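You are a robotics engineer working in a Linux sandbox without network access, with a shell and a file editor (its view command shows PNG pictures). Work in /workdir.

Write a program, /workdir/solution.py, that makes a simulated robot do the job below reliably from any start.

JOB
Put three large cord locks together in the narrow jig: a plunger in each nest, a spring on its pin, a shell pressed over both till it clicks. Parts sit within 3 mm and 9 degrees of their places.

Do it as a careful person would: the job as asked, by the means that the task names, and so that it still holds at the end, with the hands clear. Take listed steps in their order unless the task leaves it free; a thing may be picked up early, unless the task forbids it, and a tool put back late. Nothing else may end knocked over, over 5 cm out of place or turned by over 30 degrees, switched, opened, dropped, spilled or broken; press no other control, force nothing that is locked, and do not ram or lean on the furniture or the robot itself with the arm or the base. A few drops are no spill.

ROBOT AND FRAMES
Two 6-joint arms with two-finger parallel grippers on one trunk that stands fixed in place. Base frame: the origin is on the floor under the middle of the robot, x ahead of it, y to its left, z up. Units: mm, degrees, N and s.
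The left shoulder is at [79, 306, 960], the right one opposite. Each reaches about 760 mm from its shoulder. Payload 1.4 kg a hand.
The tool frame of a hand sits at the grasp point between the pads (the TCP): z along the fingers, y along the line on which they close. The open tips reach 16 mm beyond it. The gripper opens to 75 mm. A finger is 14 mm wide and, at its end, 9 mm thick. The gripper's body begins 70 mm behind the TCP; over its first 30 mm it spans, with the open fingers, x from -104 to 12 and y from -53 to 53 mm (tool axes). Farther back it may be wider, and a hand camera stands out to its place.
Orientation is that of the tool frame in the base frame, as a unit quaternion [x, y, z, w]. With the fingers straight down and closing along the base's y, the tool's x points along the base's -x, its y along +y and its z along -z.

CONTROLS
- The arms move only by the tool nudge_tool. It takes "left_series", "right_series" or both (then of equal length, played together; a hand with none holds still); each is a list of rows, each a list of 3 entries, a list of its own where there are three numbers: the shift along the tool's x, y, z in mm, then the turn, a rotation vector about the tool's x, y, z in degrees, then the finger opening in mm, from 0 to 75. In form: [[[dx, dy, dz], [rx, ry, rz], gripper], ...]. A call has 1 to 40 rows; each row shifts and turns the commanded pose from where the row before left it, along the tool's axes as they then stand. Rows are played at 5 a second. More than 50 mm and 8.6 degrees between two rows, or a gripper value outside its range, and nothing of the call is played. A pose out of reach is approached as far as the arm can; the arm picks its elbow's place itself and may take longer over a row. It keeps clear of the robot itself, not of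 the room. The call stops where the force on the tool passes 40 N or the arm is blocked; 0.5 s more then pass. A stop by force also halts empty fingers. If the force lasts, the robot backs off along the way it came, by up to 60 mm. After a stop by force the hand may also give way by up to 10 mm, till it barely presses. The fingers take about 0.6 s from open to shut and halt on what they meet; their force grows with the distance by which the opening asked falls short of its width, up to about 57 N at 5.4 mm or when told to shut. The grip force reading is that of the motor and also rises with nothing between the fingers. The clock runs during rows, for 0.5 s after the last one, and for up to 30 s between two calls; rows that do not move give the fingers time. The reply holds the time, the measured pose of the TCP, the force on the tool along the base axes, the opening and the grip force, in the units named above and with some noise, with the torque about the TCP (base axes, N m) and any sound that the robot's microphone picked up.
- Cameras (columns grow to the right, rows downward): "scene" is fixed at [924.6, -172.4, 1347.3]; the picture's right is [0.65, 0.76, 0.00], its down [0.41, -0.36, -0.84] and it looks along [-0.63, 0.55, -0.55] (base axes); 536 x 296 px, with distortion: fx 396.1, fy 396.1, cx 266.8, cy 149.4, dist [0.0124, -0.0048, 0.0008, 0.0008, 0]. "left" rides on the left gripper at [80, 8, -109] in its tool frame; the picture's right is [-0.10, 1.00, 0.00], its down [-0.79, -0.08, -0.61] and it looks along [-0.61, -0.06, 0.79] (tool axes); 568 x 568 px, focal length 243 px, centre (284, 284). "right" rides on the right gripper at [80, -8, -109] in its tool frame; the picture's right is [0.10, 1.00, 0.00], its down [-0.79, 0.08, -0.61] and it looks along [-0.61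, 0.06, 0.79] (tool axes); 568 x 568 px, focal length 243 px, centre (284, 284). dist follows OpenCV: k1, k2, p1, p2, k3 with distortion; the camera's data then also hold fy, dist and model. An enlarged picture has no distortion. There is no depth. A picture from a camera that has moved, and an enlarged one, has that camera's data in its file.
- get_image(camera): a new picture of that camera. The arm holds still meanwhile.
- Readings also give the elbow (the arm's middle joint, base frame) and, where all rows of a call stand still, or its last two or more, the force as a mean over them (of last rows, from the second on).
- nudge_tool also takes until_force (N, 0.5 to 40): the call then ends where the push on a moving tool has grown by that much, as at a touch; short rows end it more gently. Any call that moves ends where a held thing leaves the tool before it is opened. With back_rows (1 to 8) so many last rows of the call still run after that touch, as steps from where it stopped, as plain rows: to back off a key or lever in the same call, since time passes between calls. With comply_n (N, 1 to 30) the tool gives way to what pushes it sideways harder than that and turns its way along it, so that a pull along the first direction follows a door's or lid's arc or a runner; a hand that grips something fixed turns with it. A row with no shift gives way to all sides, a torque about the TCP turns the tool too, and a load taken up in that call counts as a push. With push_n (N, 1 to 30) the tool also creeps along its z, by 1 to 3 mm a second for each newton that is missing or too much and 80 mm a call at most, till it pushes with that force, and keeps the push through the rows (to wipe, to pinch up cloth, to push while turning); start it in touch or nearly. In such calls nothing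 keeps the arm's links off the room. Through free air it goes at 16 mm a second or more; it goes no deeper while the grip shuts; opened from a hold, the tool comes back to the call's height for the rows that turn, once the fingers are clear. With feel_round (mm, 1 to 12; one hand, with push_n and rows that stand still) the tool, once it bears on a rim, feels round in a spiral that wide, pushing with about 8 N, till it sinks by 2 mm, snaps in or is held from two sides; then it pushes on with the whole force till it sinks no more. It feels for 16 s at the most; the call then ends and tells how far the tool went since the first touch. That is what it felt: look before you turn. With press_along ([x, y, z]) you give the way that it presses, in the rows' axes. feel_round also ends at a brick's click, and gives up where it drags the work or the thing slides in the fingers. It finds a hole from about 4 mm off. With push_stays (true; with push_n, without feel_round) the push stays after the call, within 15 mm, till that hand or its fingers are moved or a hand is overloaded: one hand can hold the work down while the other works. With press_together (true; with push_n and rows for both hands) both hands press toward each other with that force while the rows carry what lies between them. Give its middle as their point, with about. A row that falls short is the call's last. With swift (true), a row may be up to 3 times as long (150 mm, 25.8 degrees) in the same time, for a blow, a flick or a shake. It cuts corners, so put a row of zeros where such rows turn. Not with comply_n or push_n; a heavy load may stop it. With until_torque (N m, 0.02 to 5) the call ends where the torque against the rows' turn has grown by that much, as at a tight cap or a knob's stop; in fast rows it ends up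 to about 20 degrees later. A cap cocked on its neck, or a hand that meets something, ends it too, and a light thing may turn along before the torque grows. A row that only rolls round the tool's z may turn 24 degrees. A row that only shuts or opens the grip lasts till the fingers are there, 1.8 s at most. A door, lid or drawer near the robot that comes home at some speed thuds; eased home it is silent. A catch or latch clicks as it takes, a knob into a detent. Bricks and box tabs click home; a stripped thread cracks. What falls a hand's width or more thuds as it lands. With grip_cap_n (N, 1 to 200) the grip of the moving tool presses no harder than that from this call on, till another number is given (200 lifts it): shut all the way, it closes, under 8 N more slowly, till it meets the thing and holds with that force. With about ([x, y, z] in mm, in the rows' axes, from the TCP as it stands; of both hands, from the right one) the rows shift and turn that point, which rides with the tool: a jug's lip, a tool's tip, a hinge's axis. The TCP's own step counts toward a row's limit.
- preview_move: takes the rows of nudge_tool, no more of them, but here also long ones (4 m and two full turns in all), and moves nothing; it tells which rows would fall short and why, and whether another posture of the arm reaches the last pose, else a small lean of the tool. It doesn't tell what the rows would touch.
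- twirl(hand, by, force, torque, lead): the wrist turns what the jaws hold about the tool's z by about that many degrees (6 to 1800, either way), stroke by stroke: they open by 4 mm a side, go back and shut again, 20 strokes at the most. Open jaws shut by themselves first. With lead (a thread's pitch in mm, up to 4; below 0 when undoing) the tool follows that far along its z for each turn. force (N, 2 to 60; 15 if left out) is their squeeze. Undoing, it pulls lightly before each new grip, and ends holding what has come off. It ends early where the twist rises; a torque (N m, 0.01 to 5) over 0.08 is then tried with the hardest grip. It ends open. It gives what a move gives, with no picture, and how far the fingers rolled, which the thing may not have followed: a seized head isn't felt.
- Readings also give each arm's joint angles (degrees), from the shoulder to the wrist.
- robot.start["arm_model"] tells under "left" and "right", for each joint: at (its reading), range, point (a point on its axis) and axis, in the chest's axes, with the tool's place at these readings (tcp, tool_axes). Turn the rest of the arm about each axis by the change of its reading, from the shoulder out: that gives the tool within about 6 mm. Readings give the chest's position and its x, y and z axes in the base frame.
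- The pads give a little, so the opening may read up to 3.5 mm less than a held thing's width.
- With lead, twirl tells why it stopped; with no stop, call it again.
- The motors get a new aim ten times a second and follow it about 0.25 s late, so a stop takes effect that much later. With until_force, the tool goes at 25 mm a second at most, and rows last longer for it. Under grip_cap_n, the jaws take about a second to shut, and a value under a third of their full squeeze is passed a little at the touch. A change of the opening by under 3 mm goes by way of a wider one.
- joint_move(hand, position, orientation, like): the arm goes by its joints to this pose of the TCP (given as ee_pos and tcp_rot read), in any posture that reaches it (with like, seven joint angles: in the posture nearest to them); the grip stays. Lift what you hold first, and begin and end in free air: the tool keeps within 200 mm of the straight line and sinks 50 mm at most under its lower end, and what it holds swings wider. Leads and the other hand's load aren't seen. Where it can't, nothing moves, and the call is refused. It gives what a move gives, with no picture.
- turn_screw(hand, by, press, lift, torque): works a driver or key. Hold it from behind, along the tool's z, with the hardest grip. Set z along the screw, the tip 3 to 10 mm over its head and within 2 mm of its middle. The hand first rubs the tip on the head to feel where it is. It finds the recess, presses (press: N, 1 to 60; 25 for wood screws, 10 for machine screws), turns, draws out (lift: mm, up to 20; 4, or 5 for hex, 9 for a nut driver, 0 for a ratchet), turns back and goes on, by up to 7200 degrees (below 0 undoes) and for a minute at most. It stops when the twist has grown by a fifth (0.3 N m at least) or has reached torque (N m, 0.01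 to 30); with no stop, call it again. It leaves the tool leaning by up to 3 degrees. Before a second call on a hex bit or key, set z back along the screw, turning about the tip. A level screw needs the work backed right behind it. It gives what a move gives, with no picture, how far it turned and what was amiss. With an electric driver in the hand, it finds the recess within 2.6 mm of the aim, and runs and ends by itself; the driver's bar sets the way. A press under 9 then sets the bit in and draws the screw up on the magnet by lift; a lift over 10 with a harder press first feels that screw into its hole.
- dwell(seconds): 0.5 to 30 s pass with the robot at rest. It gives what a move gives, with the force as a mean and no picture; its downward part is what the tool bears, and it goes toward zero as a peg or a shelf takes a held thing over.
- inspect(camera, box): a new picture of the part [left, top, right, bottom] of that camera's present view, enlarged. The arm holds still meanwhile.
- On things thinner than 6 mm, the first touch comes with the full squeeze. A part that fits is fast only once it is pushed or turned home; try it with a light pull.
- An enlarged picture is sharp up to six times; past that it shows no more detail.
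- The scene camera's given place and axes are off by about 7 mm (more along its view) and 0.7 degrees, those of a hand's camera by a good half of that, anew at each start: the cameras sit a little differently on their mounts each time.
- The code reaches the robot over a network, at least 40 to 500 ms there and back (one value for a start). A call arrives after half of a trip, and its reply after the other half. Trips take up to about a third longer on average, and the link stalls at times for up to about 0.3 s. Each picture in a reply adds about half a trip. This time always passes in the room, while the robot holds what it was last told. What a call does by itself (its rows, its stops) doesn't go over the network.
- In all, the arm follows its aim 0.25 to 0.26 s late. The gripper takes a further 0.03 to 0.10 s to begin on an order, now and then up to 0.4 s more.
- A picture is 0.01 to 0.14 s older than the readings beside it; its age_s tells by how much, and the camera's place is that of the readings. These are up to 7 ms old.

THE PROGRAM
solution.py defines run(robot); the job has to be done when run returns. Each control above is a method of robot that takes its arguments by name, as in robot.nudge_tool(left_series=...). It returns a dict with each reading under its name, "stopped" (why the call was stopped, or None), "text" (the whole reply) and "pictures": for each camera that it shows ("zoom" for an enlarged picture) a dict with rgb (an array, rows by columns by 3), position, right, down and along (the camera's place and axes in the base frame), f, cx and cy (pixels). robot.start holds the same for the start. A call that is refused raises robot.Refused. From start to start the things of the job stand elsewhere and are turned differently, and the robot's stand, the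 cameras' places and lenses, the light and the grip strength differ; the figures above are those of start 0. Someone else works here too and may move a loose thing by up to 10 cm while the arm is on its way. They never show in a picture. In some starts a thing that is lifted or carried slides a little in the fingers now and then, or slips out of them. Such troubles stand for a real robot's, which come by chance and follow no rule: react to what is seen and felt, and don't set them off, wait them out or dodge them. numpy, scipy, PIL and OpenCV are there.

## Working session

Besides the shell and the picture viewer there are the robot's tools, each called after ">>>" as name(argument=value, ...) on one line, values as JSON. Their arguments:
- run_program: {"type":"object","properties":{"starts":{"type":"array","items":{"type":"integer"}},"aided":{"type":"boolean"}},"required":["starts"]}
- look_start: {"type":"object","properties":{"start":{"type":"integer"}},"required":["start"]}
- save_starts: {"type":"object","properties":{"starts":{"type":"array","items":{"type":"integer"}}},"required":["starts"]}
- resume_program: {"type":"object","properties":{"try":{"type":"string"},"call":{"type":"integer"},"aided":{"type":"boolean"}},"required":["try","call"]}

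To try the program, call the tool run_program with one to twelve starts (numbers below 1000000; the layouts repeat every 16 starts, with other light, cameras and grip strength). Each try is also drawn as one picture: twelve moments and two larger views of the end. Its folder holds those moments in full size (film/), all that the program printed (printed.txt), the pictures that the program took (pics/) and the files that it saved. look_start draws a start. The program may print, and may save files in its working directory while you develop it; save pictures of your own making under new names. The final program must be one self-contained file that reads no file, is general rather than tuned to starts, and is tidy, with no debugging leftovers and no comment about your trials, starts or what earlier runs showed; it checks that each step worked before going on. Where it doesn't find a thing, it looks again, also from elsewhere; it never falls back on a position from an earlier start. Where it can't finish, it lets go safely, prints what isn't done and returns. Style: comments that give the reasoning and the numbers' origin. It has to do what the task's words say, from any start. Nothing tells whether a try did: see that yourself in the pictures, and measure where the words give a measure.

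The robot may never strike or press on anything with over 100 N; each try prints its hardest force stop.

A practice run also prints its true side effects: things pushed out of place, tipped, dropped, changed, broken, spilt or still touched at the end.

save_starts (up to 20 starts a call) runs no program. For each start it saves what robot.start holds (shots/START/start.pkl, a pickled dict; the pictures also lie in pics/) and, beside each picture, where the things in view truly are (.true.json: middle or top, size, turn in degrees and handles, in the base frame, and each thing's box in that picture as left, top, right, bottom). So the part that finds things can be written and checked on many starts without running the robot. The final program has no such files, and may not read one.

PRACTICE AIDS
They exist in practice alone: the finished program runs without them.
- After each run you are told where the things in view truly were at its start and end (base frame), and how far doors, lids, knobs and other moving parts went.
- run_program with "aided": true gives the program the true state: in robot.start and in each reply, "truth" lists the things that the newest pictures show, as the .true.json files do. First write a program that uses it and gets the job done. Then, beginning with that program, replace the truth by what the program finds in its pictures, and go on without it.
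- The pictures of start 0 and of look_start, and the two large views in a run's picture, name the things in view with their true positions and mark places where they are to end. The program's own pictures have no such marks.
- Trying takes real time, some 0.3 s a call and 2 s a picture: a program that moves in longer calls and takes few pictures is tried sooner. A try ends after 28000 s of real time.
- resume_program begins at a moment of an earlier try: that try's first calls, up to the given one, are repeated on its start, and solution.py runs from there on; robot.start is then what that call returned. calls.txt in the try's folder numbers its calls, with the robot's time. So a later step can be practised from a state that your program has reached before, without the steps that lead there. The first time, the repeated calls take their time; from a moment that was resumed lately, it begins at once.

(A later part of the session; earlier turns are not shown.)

```bash
cd /workdir; ls; ls dev | tr '\n' ' '; wc -l dev/p[0-9]*_*.py; cat dev/mk.sh; cat dev/e20.py; cat dev/e25.py
```

```text
__pycache__
data
dev
pics
runs
shots
solution.py
start0
bench.pkl c1.pkl c2.pkl c4.pkl c5.pkl c7.pkl cal1.py cal2.py cal3.py cal4.py cal5.py cal6.py cal7.py dump.py e1.py e10.py e11.py e12.py e13.py e2.py e20.py e21.py e22.py e23.py e24.py e25.py e3.py e4.py e4b.py e4base.py e5.py e6.py e7.py e8.py e9.py env.py gp_022_start0.pkl gp_022_start8.pkl jigs.pkl lg.sh lib0.py mk.sh mont.py mv_014.pkl mv_015_start0.pkl mv_015_start1.pkl o0.txt o8.txt old old2 old3 old4 old5 p1_geom.py p2_shape.py p3_models.py p4_fit.py p5_kin.py p6_arm.py p7_space.py p8_find.py p90_plan.py p91_bench.py p92_job.py prof slack.pkl slim_022_start0.pkl slim_022_start8.pkl snap.py t1.py t10.py t11.py t12.py t13.py t14.py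 t2.py t20.py t21.py t22.py t23.py t24.py t3.py t30.py t31.py t32.py t33.py t34.py t35.py t36.py t4.py t40.py t41.py t42.py t43.py t44.py t45.py t46.py t47.py t48.py t49.py t5.py t50.py t51.py t6.py t60.py t61.py t62.py t63.py t64.py t65.py t66.py t67.py t68.py t69.py t69m.py t7.py t70.py t71.py t72.py t73.py t74.py t75.py t76.py t8.py t9.py tools.py truth.pkl u1.py u2.py u2s.py u3.py u4.py u5.py u6.py u7.py u8.py u9.py vw_014.pkl vw_015_start0.pkl vw_015_start1.pkl worlds.pkl ws.py x_bot.py x_bot_down.py x_exp.py x_rec.py     93 dev/p1_geom.py
    88 dev/p2_shape.py
   206 dev/p3_models.py
   372 dev/p4_fit.py
    96 dev/p5_kin.py
   307 dev/p6_arm.py
   134 dev/p7_space.py
   228 dev/p8_find.py
   283 dev/p90_plan.py
   332 dev/p91_bench.py
   435 dev/p92_job.py
  2574 total
#!/bin/bash
# usage: mk.sh eN.py  -> experiment build ; mk.sh -> final build
cd /workdir/dev
if [ -n "$1" ]; then cat p[0-9]*_*.py x_rec.py x_exp.py "$@" > ../solution.py; else cat p[0-9]*_*.py > ../solution.py; fi
python -m py_compile ../solution.py
def run(robot, old=None):
    job = begin(robot, old); job.work(); job.finish()
    print('END', _R[0].n, _R[0].t); _b.print('calls', _R[0].n, 'time', _R[0].t, 'setbacks', dict(job.setbacks))
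class _Enough(BaseException): pass
def limited(job, seconds, setbacks):
    real = Job.advance
    def adv(s):
        if _R[0].t > seconds or sum(s.setbacks.values()) > setbacks: print('LIMIT'); raise _Enough()
        return real(s)
    Job.advance = adv
    try: job.work()
    except _Enough: pass
    job.finish()
    import resource
    print('END', _R[0].n, _R[0].t); _b.print('calls', _R[0].n, 'time', _R[0].t, 'setbacks', dict(job.setbacks), 'MB', resource.getrusage(0).ru_maxrss // 1024, 'cpu', round(_time.process_time()))
def run(robot, old=None):
    job = begin(robot, old); B = job.bench
    job.advance(); job.advance(); job.order = [(k, 2) for k in KINDS]; spare = []
    for kind in KINDS:
        def hard(p): return 1000 * (p.T[2, 2] < 0.5) + 500 * (_jig(p.T)[1] > 20 and abs(_jig(p.T)[0]) < 110) + min(norm((p.T[:3, 3] - a.chain.points[0])[:2]) for a in B.arms)
        ps = sorted(B.loose(kind), key=hard); spare += [p.T[:3, 3] for p in ps[:-1]]
    real = Bench.loose
    Bench.loose = lambda s, kind: [p for p in real(s, kind) if all(norm(p.T[:3, 3] - x) > 8 for x in spare)] or real(s, kind)
    limited(job, 750, 8)
```

```bash
cd /workdir/dev; cat p1_geom.py p2_shape.py p3_models.py
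```

```text
import collections
import copy
import functools

import cv2
import numpy as np
from scipy.linalg import block_diag
from scipy.spatial import ConvexHull
from scipy.spatial.transform import Rotation

# ----------------------------------------------------------------------------
# Geometry. Poses are 4 x 4 matrices, lengths mm, angles radians unless named deg.
# ----------------------------------------------------------------------------
X, Y, Z = np.eye(3)
DEG = np.pi / 180


def norm(v):
    return float(np.linalg.norm(v))


def unit(v):
    v = np.asarray(v, float)
    return v / np.maximum(np.linalg.norm(v, axis=-1, keepdims=True), 1e-12)


def rot(v):
    """Rotation matrix of a rotation vector."""
    return cv2.Rodrigues(np.array(v, float))[0]


def rotvec(R):
    return Rotation.from_matrix(R).as_rotvec()


def pose(R=None, p=(0, 0, 0)):
    T = np.eye(4)
    if R is not None:
        T[:3, :3] = R
    T[:3, 3] = p
    return T


def shift(*p):
    return pose(None, p[0] if len(p) == 1 else p)


def inv(T):
    return pose(T[:3, :3].T, -T[:3, :3].T @ T[:3, 3])


def apply(T, points):
    return np.asarray(points, float) @ T[:3, :3].T + T[:3, 3]


def nudged(T, d):
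    """T shifted by d[:3] and turned about its own origin by d[3:], in the outer axes."""
    return pose(rot(d[3:]) @ T[:3, :3], T[:3, 3] + d[:3])


def gap(A, B):
    """The d for which nudged(B, d) is A."""
    return np.r_[A[:3, 3] - B[:3, 3], rotvec(A[:3, :3] @ B[:3, :3].T)]


def screw(axis, point, by):
    R = rot(axis * by)
    return pose(R, point - R @ point)


def skew(v):
    return np.array([[0, -v[2], v[1]], [v[2], 0, -v[0]], [-v[1], v[0], 0.0]])


def angle(a, b):
    return float(np.arccos(np.clip(unit(a) @ unit(b), -1, 1)))


def swing(a, b):
    """The least rotation that takes direction a to direction b."""
    return rot(unit(np.cross(a, b)) * angle(a, b))


def heading(v):
    return float(np.arctan2(v[1], v[0]))


def box(x, y, z):
    """Corners of a box; each side is a (low, high) pair or a half width."""
    sides = [s if np.ndim(s) else (-s, s) for s in (x, y, z)]
    return np.array([[a, b, c] for a in sides[0] for b in sides[1] for c in sides[2]], float)


class Shape:
    """What a thing looks like: its edges, and the convex solids that can hide edges."""

    def __init__(self):
        self.edges = np.zeros((0, 4, 3))      # two ends and the normals of the two faces
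        self.sharp = np.zeros(0, bool)        # seen also where both faces look at the camera
        self.bright = np.zeros(0, bool)       # as an outline, brighter than what is behind it
        self.owner = np.zeros(0, int)         # the solid that cannot hide this edge
        self.solids, self.balls = [], []      # each solid's planes, and a ball that holds it
        self.cuts = []                        # boxes cut out of the first solid's edges
        self.corners = np.zeros((0, 3))

    def _add(self, edges, sharp, bright, owner):
        n = len(edges)
        self.edges = np.concatenate([self.edges, edges])
        self.sharp = np.r_[self.sharp, np.broadcast_to(sharp, n)]
        self.bright = np.r_[self.bright, np.full(n, bright)]
        self.owner = np.r_[self.owner, np.full(n, owner)]

    def solid(self, points, edges=True, hides=True, crease=50, bright=False):
        points = np.asarray(points, float)
        hull = ConvexHull(points)
        self.corners = np.r_[self.corners, points[hull.vertices]]
        if hides:
            self.solids.append(np.unique(hull.equations.round(5), axis=0))
            middle = (points.min(0) + points.max(0)) / 2
            self.balls.append((middle, np.linalg.norm(points - middle, axis=1).max()))
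        if edges:
            face, side = np.nonzero(hull.neighbors > np.arange(len(hull.neighbors))[:, None])
            n0, n1 = hull.equations[face, :3], hull.equations[hull.neighbors[face, side], :3]
            ends = [points[hull.simplices[face, (side + k) % 3]] for k in (1, 2)]
            cos = (n0 * n1).sum(1)
            real = cos < 0.99999
            self._add(np.stack([*ends, n0, n1], 1)[real], cos[real] < np.cos(crease * DEG),
                      bright, len(self.solids) - 1 if hides else -1)
        return self

    def line(self, points, facing, owner=-1):
        """A sharp edge along a polyline, seen from the side that `facing` points to."""
        p = np.asarray(points, float)
        n = np.broadcast_to(unit(facing), p[1:].shape)
        self._add(np.stack([p[:-1], p[1:], n, n], 1), True, False, owner)
        return self

    def probe(self, *args):
        return Probe(*args)

    def hides(self, points, eye, margin=-0.15, owner=None):
        """Which points lie behind or inside a solid (grown by margin), seen from eye."""
        hidden = np.zeros(len(points), bool)
        rays = unit(points - eye)
        for k, (planes, (middle, radius)) in enumerate(zip(self.solids, self.balls)):
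            near = (middle - eye) @ (middle - eye) - (rays @ (middle - eye)) ** 2 < (radius + 1) ** 2
            if owner is not None:
                near &= owner != k
            if not near.any():
                continue
            at_point = points[near] @ planes[:, :3].T + planes[:, 3] - margin
            at_eye = planes[:, :3] @ eye + planes[:, 3] - margin
            with np.errstate(divide='ignore', invalid='ignore'):
                t = at_point / (at_point - at_eye)
            enter = np.where(at_point > 0, np.where(at_eye > 0, 2, t), 0).max(1)
            leave = np.where((at_point <= 0) & (at_eye > 0), t, 1).min(1)
            hidden[near] |= enter < leave
        return hidden

    def samples(self, eye, step):
        """Points on the edges seen from eye, with directions and outward normals (or zeros)."""
        a, b, n0, n1 = self.edges.transpose(1, 0, 2)
        sight = unit(eye - (a + b) / 2)
        f0, f1 = (n0 * sight).sum(1), (n1 * sight).sum(1)
        outline = f0 * f1 < 0
        # A crease next to a face that is seen nearly edge-on cannot be told from the outline.
        seen = outline | (self.sharp & (np.minimum(f0, f1) > 0.12))
        a, d = a[seen], (b - a)[seen]
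        ends = np.cumsum(np.linalg.norm(np.cross(d, sight[seen]), axis=1))
        at = np.arange(step / 2, ends[-1] if len(ends) else 0, step)
        i = np.searchsorted(ends, at)
        starts = np.r_[0, ends][i]
        points = a[i] + d[i] * ((at - starts) / (ends[i] - starts))[:, None]
        out = ((n0 + n1) * (outline & self.bright)[:, None])[seen][i]
        owner = self.owner[seen][i]
        keep = ~self.hides(points, eye, owner=owner)
        for low, high in self.cuts:
            keep &= ~((points > low) & (points < high)).all(1)
        return points[keep], unit(d[i])[keep], out[keep]


# ----------------------------------------------------------------------------
# The things. All sizes were measured from enlarged pictures.
# A part's frame: origin in its middle, x along its length, z up as it sits in the jig.
# The jig's and the board's: origin on the table, x along the length.
# ----------------------------------------------------------------------------
TABLE = 740.0
NEST_PITCH, NEST_FLOOR, NEST_RIM, NEST_HALF = 68.5, 16.8, 23.65, (19.7, 7.4)
BOARD_TOP = 9.0
PLUNGER_HALF = np.array([15.33, 3.12, 11.4])
SHELL_HALF = np.array([20.83, 6.48, 14.04])
SPRING_HALF = np.array([2.6, 2.6, 8.4])
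NOTCH_FLOOR, PIN_TIP = 3.34, 12.95
MOUTH = 15.8, 3.5
FINGER_TIP = 16.0


def rectangle(a, b, z, x=0.0):
    return [[x - a, -b, z], [x + a, -b, z], [x + a, b, z], [x - a, b, z], [x - a, -b, z]]


def oval(a, b, power, y, count=40):
    t = (np.arange(count) + 0.5) * 2 * np.pi / count
    r = (np.abs(np.cos(t)) ** power + np.abs(np.sin(t)) ** power) ** (-1 / power)
    return np.c_[a * r * np.cos(t), np.full(count, y), b * r * np.sin(t)]


def hole(x, y, z, radius):
    t = np.linspace(0, 2 * np.pi, 17)
    return np.c_[x + radius * np.cos(t), np.full(17, y), z + radius * np.sin(t)]


def disc(radius, z, count=12, x=0.0, y=0.0):
    t = np.arange(count) * 2 * np.pi / count
    return np.c_[x + radius * np.cos(t), y + radius * np.sin(t), np.full(count, z)]


def slab(a, b, z, bevel):
    """A box whose upper and upright edges are bevelled."""
    return np.r_[box(a - bevel, b, (z[0], z[1] - bevel)), box(a, b - bevel, (z[0], z[1] - bevel)),
                 box(a - bevel, b - bevel, z)]


def jig_shape(detail=True):
    """Without detail it serves for pictures that are too coarse to show the bevels."""
    shape = Shape().solid(slab(105.7, 26.17, (0, NEST_FLOOR), 1.1), crease=30) if detail else Shape().solid(
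        box(105.3, 26.0, (0, NEST_FLOOR)))
    # The foot of the bar lies in its own soft shadow, which would pull the fit outward.
    shape.cuts = [([-106, -27, -1], [106, 27, 0.5])]
    for side in (-1, 1):
        shape.solid(box((side * 105.3, side * 127.9), 12.05, (0, 3.0)))
    (a, b), (a1, b1), (a2, b2), throat = NEST_HALF, (17.0, 4.63), (15.8, 3.41), 22.1
    for x in NEST_PITCH * np.arange(-1, 2):
        shape.solid(box((x - a, x + a), b, (NEST_FLOOR, NEST_RIM)), hides=not detail)
        if detail:
            shape.line(rectangle(a1, b1, NEST_RIM, x), Z).line(rectangle(a2, b2, throat, x), Z)
            for low, high in (((a, (b2, b)), (a, (b1, b))), (((a2, a), b), ((a1, a), b))):
                wall = np.r_[box(*low, (NEST_FLOOR, throat)), box(*high, (NEST_FLOOR, NEST_RIM))]
                for side in (-1, 1):
                    shape.solid(wall * [side, side, 1] + x * X, edges=False)
    return shape


# The board's holders as boxes: for shells, springs and plungers.
BOARD_HOLDERS = [((x - a, x + a), (y - b, y + b), (BOARD_TOP, top)) for x in (-75.4, 0, 75.4)
                 for a, y, b, top in ((14.45, 46.45, 2.9, 31.4), (1.2, 2.0, 1.2, 16.5), (18.8, -43.7, 5.8, 15.0))]


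def board_shape():
    shape = Shape().solid(box(110, 64, (1.0, BOARD_TOP)))
    for (x, y, (low, top)), pocket in zip(BOARD_HOLDERS[::3], BOARD_HOLDERS[2::3]):
        inset = np.array([1.5, -1.5])
        shape.solid(np.r_[box(x, y, (low, top - 1.5)), box(x + inset, y + inset, (low, top))], crease=25)
        shape.solid(box(*pocket))
    return shape


def plunger_shape():
    a, h, b = PLUNGER_HALF
    notch = 3.36
    shape = Shape().solid(np.concatenate([oval(a - inset, b - inset, 5.2, side * y, 48) for side in (-1, 1)
                                          for y, inset in ((h, 0.58), (h - 0.58, 0))]),
                          crease=180, bright=True, hides=False)
    shape.cuts = [([-notch + 0.1, -5, 10], [notch - 0.1, -1.6, 12]), ([-notch + 0.1, 1.6, 10], [notch - 0.1, 5, 12])]
    shape.solid(box(a - 2, h - 0.1, (2 - b, NOTCH_FLOOR)), edges=False)
    for side in (-1, 1):
        shape.solid(np.r_[box((side * notch, side * 10), h - 0.1, (2 - b, b - 0.4)),
                          box((side * notch, side * (a - 1)), h - 0.1, (4 - b, b - 4))], edges=False)
        y = side * h
        shape.line(hole(-8.71, y, 4.24, 3.83), side * Y).line(hole(8.71, y, 4.24, 3.83), side * Y)
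        shape.line([[-notch, y, b - 0.5], [-notch, y, NOTCH_FLOOR], [notch, y, NOTCH_FLOOR],
                    [notch, y, b - 0.5]], side * Y)
        shape.line([[side * notch, 0.5 - h, b], [side * notch, h - 0.5, b]], Z)
    return shape.solid(np.r_[disc(1.37, NOTCH_FLOOR), disc(1.37, 10.9), disc(0.58, PIN_TIP)], crease=180)


def shell_shape():
    a, h, b = SHELL_HALF
    rings = ((h, 2.94), (5.44, 0.94), (3.48, 0))
    shape = Shape().solid(np.concatenate([oval(a - inset, b - inset, 2.63, side * y)
                                          for side in (-1, 1) for y, inset in rings]), crease=180, bright=True)
    for side in (-1, 1):
        y = side * h
        shape.line(hole(-8.73, y, 0, 3.68), side * Y, 0).line(hole(8.73, y, 0, 3.68), side * Y, 0)
        shape.line([[-0.9, y, -3.55], [0.9, y, -3.55], [0.9, y, 2.6], [-0.9, y, 2.6], [-0.9, y, -3.55]],
                   side * Y, 0)
    # The mouth follows the rounded underside.
    x = np.linspace(-MOUTH[0], MOUTH[0], 9)
    lip = np.c_[x, np.full(9, MOUTH[1]), -b * (1 - np.abs(x / a) ** 2.63) ** (1 / 2.63)]
    rim = np.r_[lip, lip[::-1] * [1, -1, 1], lip[:1]]
    for ends in zip(rim, rim[1:]):
        shape.line(ends, np.mean(ends, 0) * [0.035, 0.04, 0] - Z, 0)
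    return shape


# A finger's cross-sections in the tool frame, y counted from the pad's face.
FINGER = np.array([[(5.4, 3.7, -50), (7.2, 22.9, -50), (-63.1, 23.2, -50), (-63.8, 4.7, -50)],
                   [(4.0, 0.5, -12.8), (6.8, 7.65, -12.8), (-30.1, 7.8, -12.8), (-29.8, 0.67, -12.8)],
                   [(5.2, 0, 16), (5.95, 2.76, 16), (-5.0, 2.3, 16), (-5.2, -0.13, 16)]])


def finger_shape(width):
    shape = Shape()
    for side in (-1, 1):
        root, knee, tip = (FINGER + Y * width / 2) * [1, side, 1]
        shape.solid(np.r_[root, knee], crease=180).solid(np.r_[knee, tip], crease=180)
    shape.cuts = [([-200, -200, -200], [200, 200, -25]), ([-200, -200, -13.2], [200, 200, -12.4])]
    return shape


def hand_shape(width):
    """The fingers with the gripper's body behind them, for what they hide."""
    shape = finger_shape(width)
    for side in (-1, 1):
        shape.solid(box((-70, 8), side * (width / 2 + np.array([0, 27])), (-75, -49)), edges=False)
    return shape.solid(box((-104, 12), 56, (-110, -62)), edges=False).solid(
        box((-80, -8), 36, (-260, -100)), edges=False)


class Coil(Shape):
    """A spring has no outline of its own: it is fitted as a cylinder to the patch of its wires."""

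    def probe(self, view, body, *rest):
        # The patch's border is only good to 0.6 mm: both sides must keep pulling.
        return Probe(view.wires(body.T), body, *rest, soft=0.6)


def leaflet_shape():
    """An A3 sheet that leans back by 30 degrees on a stand."""
    sheet = [[-210, -96.5, 0], [-210, 55, 264], [210, 55, 264], [210, -96.5, 0], [-210, -96.5, 0]]
    return Shape().solid(np.r_[sheet, box(210, 96.5, (0, 0))], edges=False).line(sheet, [0, -0.87, 0.5], 0)


def block(x, y, z):
    return Shape().solid(box(x, y, z), edges=False)


JIG, JIG_PLAIN, BOARD, LEAFLET = jig_shape(), jig_shape(False), board_shape(), leaflet_shape()
# The jig is screwed to the bench, so the bench's own things are given in the jig's frame:
# the mat, the part of it that belongs to this job, the sideboard and the next work place.
MAT = (-700, 280), (-320, 400)
WORK = (-310, 280), (-320, 200)
SIDEBOARD = (290, 800), (-97, 900), (0, 306)
NEXT_PLACE = (-700, -315), (-320, 100), (0, 45)
NEXT_LEAFLET = shift(-487, 192, 0)
# The robot's cross bar and mast, in the base frame.
CROSS_BAR = (-165, 165), (-430, 430), (785, 850)
MAST = (-35, 35), (-35, 35), (850, 1600)


class Kind:
    """A kind of part.

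    rests: how it can lie on a level surface: the turn from upright, and the yaws that differ.
    twins: the turns that leave it looking the same.
    grips: the axis that the fingers close along, the point that they aim at, and a cost.
    bite: how far the fingertips reach beyond that point.
    seat: the height of its middle over the table when it is in its place.
    drop: how far above that place it is let go.
    """

    def __init__(self, name, shape, half, rests, twins, grips, bite, seat, drop=0.0):
        self.name, self.shape, self.half, self.grips = name, shape, half, grips
        self.rests = [(rot(turn * DEG), span * DEG) for turn, span in rests]
        self.twins = np.array([pose(R) for R in twins])
        self.bite, self.seat, self.drop = bite, seat, drop

    def height(self, R):
        """Of its middle over the surface that it rests on."""
        return float(-(self.shape.corners @ R[2]).min())


HALF_TURN = [np.eye(3), rot(Z * np.pi)]
PLUNGER = Kind('plunger', plunger_shape(), PLUNGER_HALF, [(0 * X, 180), (90 * X, 360), (90 * Y, 360)], HALF_TURN,
               [(Y, 5.5 * Z, 0.0), (X, 3 * Z, 1.5)] + [(Y, 7.5 * Z + a * 8 * X, 1.5) for a in (-1, 1)]
               + [(a * Z, b * 8.5 * X, 4.0) for a in (-1, 1) for b in (-1, 1)],
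               bite=4.0, seat=NEST_FLOOR + PLUNGER_HALF[2] + 0.6)
SPRING = Kind('spring', Coil().solid(np.r_[disc(2.6, -8.4, 24), disc(2.6, 8.4, 24)], hides=False, crease=180,
                                     bright=True), SPRING_HALF, [(0 * X, 1), (90 * X, 180)],
              [rot(X * end) @ rot(Z * yaw) for end in (0, np.pi) for yaw in np.arange(0, 360, 10) * DEG],
              [(Y, 4 * Z, 0.0)], bite=3.5, seat=PLUNGER.seat + NOTCH_FLOOR + SPRING_HALF[2], drop=5.0)
SHELL = Kind('shell', shell_shape(), SHELL_HALF, [(0 * X, 180), (90 * X, 360), (180 * X, 180)], HALF_TURN,
             [(Y, 3 * Z, 0.0), (X, 0 * Z, 1.5), (Z, 0 * Z, 2.0), (-Z, 0 * Z, 2.0)],
             bite=6.0, seat=PLUNGER.seat + 9.6)
KINDS = PLUNGER, SPRING, SHELL
```

```bash
cd /workdir/dev; cat p4_fit.py
```

```text
# ----------------------------------------------------------------------------
# Pictures, and the fit of shapes to the edges in them.
# ----------------------------------------------------------------------------
def spread(mm, deg):
    """Covariance of a pose from its standard deviations."""
    return np.diag(np.r_[np.broadcast_to(mm, 3), np.broadcast_to(deg, 3) * DEG] ** 2)


def round_kernel(radius):
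    return cv2.getStructuringElement(cv2.MORPH_ELLIPSE, (2 * max(round(radius), 1) + 1,) * 2)


def colours(rgb):
    """Soft masks: the green mat, the brown board and the dark grey of the jig."""
    r, g, b = (cv2.GaussianBlur(rgb.astype(np.float32), (0, 0), 0.7) + 5).transpose(2, 0, 1)
    light = (r + g + b) / 3
    green = np.clip(((g - r) / light - 0.10) / 0.12, 0, 1)
    brown = np.clip(((r - g) / light - 0.08) / 0.10, 0, 1) * np.clip(((g - b) / light + 0.02) / 0.08, 0, 1)
    grey = (np.clip((0.30 - (np.abs(g - r) + np.abs(g - b)) / light) / 0.12, 0, 1)
            * np.clip((170 - light) / 40, 0, 1))
    return green, brown, grey


class Node:
    """A pose, in its parent's frame if it has one, and its covariance (None: it is given)."""

    def __init__(self, T, shape=None, cov=None, parent=None):
        self.shape, self.parent = shape, parent
        self.reset(T, cov)

    def reset(self, T, cov):
        self.local, self.prior, self.cov, self.prior_cov = T, T, cov, cov

    def loosen(self, mm, deg):
        """Take the last fit as the prior of the next, allowing for so much change."""
        self.reset(self.local, self.cov + spread(mm, deg))

    @property
    def T(self):
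        return self.local if self.parent is None else self.parent.T @ self.local

    def lineage(self):
        return [self] + ([] if self.parent is None else self.parent.lineage())

    def levers(self, points, pull):
        """For each free node that carries this one: how its six freedoms act on `pull` at the points."""
        for n in self.lineage():
            if n.cov is not None:
                R = np.eye(3) if n.parent is None else n.parent.T[:3, :3]
                yield n, np.c_[pull @ R, np.cross(points - n.T[:3, 3], pull) @ R]


def hidden(points, eye, things, margin=-0.15):
    result = np.zeros(len(points), bool)
    for thing in things:
        back = inv(thing.T)
        result |= thing.shape.hides(apply(back, points), apply(back, eye), margin)
    return result


class View:
    """One picture. `cam` is the Node of the camera's pose (x right, y down, z along)."""

    def __init__(self, picture, cam=None, blockers=()):
        self.rgb = picture['rgb']
        self.f, self.c = picture['f'], np.array([picture['cx'], picture['cy']]) - 0.5
        self.k1 = picture['dist'][0] if 'dist' in picture else 0.0
        self.size = np.array(self.rgb.shape[1::-1])
        axes = np.c_[picture['right'], picture['down'], picture['along']]
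        self.read = pose(Rotation.from_matrix(axes).as_matrix(), picture['position'])
        self.cam = cam or Node(self.read)
        self.blockers = list(blockers)        # nodes that may stand in the way, as the hands do
        self.fields, self.redrawn = {}, {}

    def tone(self):
        # The square root evens out the grain and brings up the edges of the dark jig.
        return cv2.GaussianBlur(np.sqrt(self.rgb.astype(np.float32) * 255 + 800), (0, 0), 0.7)

    def grey(self):
        return cv2.GaussianBlur(np.sqrt(self.rgb.astype(np.float32) * 255 + 800).mean(2), (0, 0), 0.45)

    def frozen(self):
        """This view with the camera taken as given, where it is now."""
        view = copy.copy(self)
        view.cam, view.redrawn = Node(self.cam.T), {}
        return view

    def crop(self, point, radius):
        """Only so much of this view as shows a box round a point: that is quicker to work on."""
        uv = self.project(point + box(radius, radius, radius))
        low = np.clip(uv.min(0), 0, self.size - 8).astype(int)
        high = np.clip(uv.max(0), low + 8, self.size).astype(int)
        window = np.s_[low[1]:high[1], low[0]:high[0]]
        view = copy.copy(self)
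        view.rgb, view.c, view.size = self.rgb[window], self.c - low, high - low
        view.fields, view.redrawn = {}, {}
        for name in {'tone', 'grey', 'white'} & set(vars(self)):
            setattr(view, name, getattr(self, name)[window])
        return view

    def white(self):
        """Soft mask of white plastic. The mat is low in red and the board in blue."""
        level = cv2.GaussianBlur(self.rgb[..., ::2].min(2).astype(np.float32), (0, 0), 1)
        mat = colours(self.rgb[::3, ::3])[0] > 0.5
        usual = np.median(level[::3, ::3][mat]) if mat.mean() > 0.03 else 70
        return np.clip((level - 1.15 * usual - 15) / 30, 0, 1)

    def project(self, points):
        p = apply(inv(self.cam.T), points)
        xy = p[..., :2] / np.maximum(p[..., 2:], 1.0)
        return xy * (1 + self.k1 * (xy ** 2).sum(-1, keepdims=True)) * self.f + self.c

    def rays(self, pixels):
        xy = (np.asarray(pixels, float) - self.c) / self.f
        xy = xy / (1 + self.k1 * (xy ** 2).sum(-1, keepdims=True))
        return unit(np.concatenate([xy, np.ones_like(xy[..., :1])], -1)) @ self.cam.T[:3, :3].T

    def on_level(self, pixels, z):
        eye, d = self.cam.T[:3, 3], self.rays(pixels)
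        return eye + d * ((z - eye[2]) / np.minimum(d[..., 2:], -0.02))

    def scale(self, point):
        """Pixels per mm at a point."""
        return self.f / max(apply(inv(self.cam.T), point)[2], 30.0)

    def inside(self, pixels, border=2):
        return ((pixels > border) & (pixels < self.size - 1 - border)).all(-1)

    def sample(self, image, pixels):
        p = pixels.astype(np.float32)
        return cv2.remap(image, p[..., 0], p[..., 1], cv2.INTER_LINEAR, borderMode=cv2.BORDER_REPLICATE)

    def ripple(self, kernel):
        """Near 1 where light and dark alternate within the kernel, but 0 at a plain edge."""
        depth = (cv2.morphologyEx(self.grey, cv2.MORPH_CLOSE, kernel)
                 - cv2.morphologyEx(self.grey, cv2.MORPH_OPEN, kernel))
        return depth ** 3 / (depth ** 3 + 11.0 ** 3)

    def wires(self, T):
        """This view, redrawn to be bright where wires cross the axis of a spring at T."""
        a, b = self.project(apply(T, [-Z, Z]))
        way, size = round(heading(b - a) / (10 * DEG)) % 18, max(round(self.scale(T[:3, 3])), 2)
        if (way, size) not in self.redrawn:
            # The kernel is 2 mm long, a little more than the pitch.
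            end = np.round(size * np.array([np.cos(way * 10 * DEG), np.sin(way * 10 * DEG)])).astype(int)
            kernel = cv2.line(np.zeros((2 * size + 1,) * 2, np.uint8), (size - end).tolist(),
                              (size + end).tolist(), 1)
            patch = cv2.morphologyEx(self.ripple(kernel), cv2.MORPH_CLOSE, round_kernel(0.7 * size))
            view = self.redrawn[way, size] = copy.copy(self)
            view.tone = np.dstack([cv2.GaussianBlur(patch * 100, (0, 0), 0.5 + 0.12 * size)] * 3)
            view.fields, view.redrawn = {}, {}
        return self.redrawn[way, size]

    def edge_field(self, blur):
        """Edge direction (angle doubled, so that both senses agree) times a levelled strength."""
        if blur not in self.fields:
            gx, gy = (cv2.Sobel(self.tone, cv2.CV_32F, *k) / 5.3 for k in ((1, 0), (0, 1)))
            power = (gx * gx + gy * gy).mean(2)
            field = np.dstack([(gx * gx - gy * gy).mean(2), 2 * (gx * gy).mean(2)])
            self.fields[blur] = cv2.GaussianBlur(field / (power + 7.0 ** 2)[..., None], (0, 0), blur)
        return self.fields[blur]

    def agreement(self, pixels, across, blur):
        """How well rows of pixels lie on edges of the picture that have the normals `across`."""
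        field = self.sample(self.edge_field(blur), pixels)
        score = (field[..., 0] * (across[..., 0] ** 2 - across[..., 1] ** 2)
                 + field[..., 1] * 2 * across[..., 0] * across[..., 1])
        return (score * self.inside(pixels)).mean(-1)

    def match(self, points, directions, blur):
        """The same for edge points in space (guess, point, 3) with their directions."""
        uv = self.project(points)
        return self.agreement(uv, unit(self.project(points + directions) - uv)[..., ::-1] * [1, -1], blur)

    def blocked(self, points, others=(), own=None):
        return hidden(points, self.cam.T[:3, 3], [o for o in others if o is not own and o not in self.blockers]) | \
            hidden(points, self.cam.T[:3, 3], [b for b in self.blockers if b is not own], 0.4)

    def lever(self, points, across):
        """How far points move along `across` in the picture, per mm that they move in space."""
        uv = self.project(points)
        return np.stack([((self.project(points + 0.01 * e) - uv) * across).sum(1) * 100 for e in (X, Y, Z)], 1)


class Probe:
    """The picture's edge strength across each visible edge point of a body in a view."""

    def __init__(self, view, body, others, reach, step=5.0, soft=0.0):
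        self.view, self.body, self.soft = view, body, soft * view.scale(body.T[:3, 3])
        reach = max(reach, 2.5 * self.soft + 2)
        eye = view.cam.T[:3, 3]
        step = max(step / view.scale(body.T[:3, 3]), 0.25)
        p, d, out = body.shape.samples(apply(inv(body.T), eye), step)
        p, d, out = apply(body.T, p), d @ body.T[:3, :3].T, out @ body.T[:3, :3].T
        keep = view.inside(view.project(p)) & ((p - eye) @ view.cam.T[:3, 2] > 20)
        self.whole = int(keep.sum())
        keep[keep] = ~view.blocked(p[keep], others, body)
        p, d, out = p[keep], d[keep], out[keep]
        self.n, self.points, self.directions = len(p), p, d
        if self.n < 3:
            self.n = 0
            return
        self.uv = view.project(p)
        along = unit(view.project(p + 0.1 * d) - self.uv)
        self.across = along[:, ::-1] * [1, -1]
        self.lever = pull = view.lever(p, self.across)
        self.offsets = np.arange(-reach, reach + 0.1, 0.5 if reach < 8 else 1.0)
        grid = self.uv[:, None] + self.across[:, None] * self.offsets[None, :, None]
        slope = sum(view.sample(view.tone, grid + s * 0.75 * self.across[:, None] + t * along[:, None]) * s
                    for s in (-1, 1) for t in (-1.5, 0, 1.5)) / 3
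        strength = np.linalg.norm(slope, axis=2) / np.sqrt(3)
        side = np.sign(((np.cross(d, unit(p - eye)) * out).sum(1))
                       * (np.cross(d, unit(p - eye)) * pull).sum(1))
        strength[slope.sum(2) * side[:, None] > 0] *= 0.35
        # Only ridges count, each at its own sub-pixel place.
        left, mid, right = strength[:, :-2], strength[:, 1:-1], strength[:, 2:]
        ridge = (mid >= left) & (mid > right)
        fine = 0.5 * (left - right) / np.minimum(left - 2 * mid + right, -1e-6)
        self.places = self.offsets[1:-1] + np.clip(fine, -0.5, 0.5) * (self.offsets[1] - self.offsets[0])
        # Grain gives slopes of 1 to 2 levels; from about 8 on an edge is certain.
        self.weights = np.where(ridge, mid ** 3 / (mid ** 3 + 6.0 ** 3) * (1 + mid / 60), 0.0)

    def seek(self, span):
        """Pull toward the shift of the whole outline, up to span mm, that suits the picture best."""
        reach = min(span * self.view.scale(self.body.T[:3, 3]), 90)
        step = max(1.5, reach / 22)
        shifts = grid(*[np.arange(-reach, reach + 0.1, step)] * 2)
        pick = np.linspace(0, self.n - 1, min(self.n, 160)).astype(int)
        scores = self.view.agreement(self.uv[pick] + shifts[:, None], self.across[pick], round(step * 0.8))
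        # Along a straight edge all shifts score alike: a slight bias keeps the least of them.
        best = shifts[(scores - 0.04 * (shifts ** 2).sum(1) / reach ** 2).argmax()]
        self.places, self.weights = (self.across @ best)[:, None], None

    def pull(self, moved, blur):
        """Per point: where the edge is expected, given the points have moved so, and how surely."""
        if self.weights is None:
            return self.places[:, 0], np.ones(self.n)
        w = self.weights * np.exp(-0.5 * ((self.places - moved[:, None]) / max(blur, self.soft)) ** 2)
        total = w.sum(1)
        return (w * self.places).sum(1) / (total + 1e-9), total / (total + 0.25)

    def support(self, blur=1.0):
        """The share of the points that lie on an edge of the picture."""
        return float(np.minimum(self.pull(np.zeros(self.n), blur)[1] * 1.25, 1).mean()) if self.n else 0.0


def free_nodes(pairs):
    return list(dict.fromkeys(n for view, body in pairs for n in view.cam.lineage() + body.lineage()
                              if n.cov is not None))


def remember(nodes):
    """A function that puts these nodes back as they are now."""
    saved = [(n, n.local, n.cov) for n in nodes]

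    def restore():
        for n, local, cov in saved:
            n.local, n.cov = local, cov
    return restore


def fit(pairs, others=(), blurs=(4, 2, 1), step=5.0, seek=0.0):
    """Move the free nodes till the shapes lie on the pictures' edges. pairs: (view, body).

    Each round probes the pictures anew and pulls every edge point toward the ridges within
    about `blur` pixels. With `seek`, a first round looks for the last outline up to so many mm off.
    Returns the last probes, taken at the result.
    """
    bodies = list(dict.fromkeys([b for _, b in pairs] + list(others)))
    nodes = free_nodes(pairs)
    slot = {n: slice(6 * k, 6 * k + 6) for k, n in enumerate(nodes)}
    size = 6 * len(nodes)
    for turn, blur in enumerate(([2] if seek else []) + list(blurs) if nodes else ()):
        probes = [b.shape.probe(v, b, bodies, 2.5 * blur + 2, step) for v, b in pairs]
        if seek and not turn and probes[-1].n:
            probes[-1].seek(seek)
        probes = [p for p in probes if p.n]
        H0, g0, rows = np.zeros((size, size)), np.zeros(size), []
        for n in nodes:
            H0[slot[n], slot[n]] = np.linalg.inv(n.prior_cov)
            g0[slot[n]] = H0[slot[n], slot[n]] @ gap(n.prior, n.local)
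        for p in probes:
            rows.append(np.zeros((p.n, size)))
            for n, part in (*p.body.levers(p.points, p.lever), *p.view.cam.levers(p.points, -p.lever)):
                rows[-1][:, slot[n]] += part
        d, H = np.zeros(size), H0
        for _ in range(8):
            H, g = H0.copy(), g0.copy()
            for p, J in zip(probes, rows):
                target, sure = p.pull(J @ d, blur)
                # Neighbouring points share their errors: each counts as good to 2 pixels only.
                JW = J.T * (sure / max(2.0, blur, p.soft) ** 2)
                H += JW @ J
                g += JW @ target
            d = np.linalg.solve(H, g)
        cov = np.linalg.inv(H)
        for n in nodes:
            n.local, n.cov = nudged(n.local, d[slot[n]]), cov[slot[n], slot[n]]
    return [b.shape.probe(v, b, bodies, 4, step) for v, b in pairs]


def observe(sights, others=(), least=0.55):
    """Fit one (view, body, seek) after the other, keeping only those that the pictures bear out.

    Right fits have a support of 0.7 or more, wrong ones 0.5 or less.
    Returns each one's support, 0 if it was not kept, or None if too little of it is in sight.
    """
    others = [*others, *(body for _, body, _ in sights)]
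    kept, before, most, result = [], [], 0.0, []
    for view, body, seek in sights:
        if Probe(view, body, others, 2, 3.0).n < 10:
            result.append(None)
            continue
        pairs = kept + [(view, body)]
        restore = remember(free_nodes(pairs))
        probes = fit(pairs, others, step=4.0, seek=seek)
        after, proof = [p.support() for p in probes], sum(p.n * (p.support() - least) for p in probes)
        # It must not spoil the earlier fits, unless it outweighs them.
        if after[-1] >= least and (proof > most or all(new > old - 0.12 for new, old in zip(after, before))):
            kept, before, most = pairs, after, proof
            result.append(after[-1])
        else:
            restore()
            result.append(0.0)
    return result


def peaks(guesses, scores, apart, count):
    """Indices of the best guesses that differ from each other by more than `apart`."""
    chosen, open_ = [], np.ones(len(scores), bool)
    while len(chosen) < count and open_.any():
        k = int(np.where(open_, scores, -np.inf).argmax())
        chosen.append(k)
        open_ &= (np.abs(guesses - guesses[k]) > apart).any(1)
    return chosen


def grid(*axes):
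    return np.stack(np.meshgrid(*axes, indexing='ij'), -1).reshape(-1, len(axes))


def mean_support(probes):
    return sum(p.support() * p.n for p in probes) / max(sum(p.n for p in probes), 1)


def register(view, mover, bodies, wide_deg, others=(), tries=3):
    """Fit `mover`, which carries the camera, to bodies of known pose if it may be off by so many degrees."""
    start, eye = mover.local, view.cam.T[:3, 3]
    probes = [Probe(view, b, [*bodies, *others], 2, 8.0) for b in bodies]
    if sum(p.n for p in probes) < 20:
        return 0.0
    points, directions = (np.concatenate([getattr(p, k) for p in probes]) for k in ('points', 'directions'))
    pick = np.linspace(0, len(points) - 1, 200).astype(int)
    step = max(3.0 / view.f, wide_deg * DEG / 14)
    pans = np.arange(-wide_deg * DEG, wide_deg * DEG + step / 2, step)
    sight = unit(points.mean(0) - eye)
    side = unit(np.cross(sight, view.cam.T[:3, 0]))
    turns = grid(pans, pans, np.linspace(-1, 1, 7) * wide_deg * DEG) @ [side, np.cross(sight, side), sight]
    R = Rotation.from_rotvec(turns).as_matrix()
    scores = view.match((points[pick] - eye) @ R + eye, directions[pick] @ R, round(step * view.f * 0.8))
    results = []
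    for k in peaks(turns, scores, 2.5 * step, tries):
        mover.local = screw(turns[k], eye, 1.0) @ start
        support = mean_support(fit([(view, b) for b in bodies], others, (6, 4, 2, 1), 7.0))
        results.append((support, mover.local, mover.cov))
    support, mover.local, mover.cov = max(results, key=lambda r: r[0])
    return support
```

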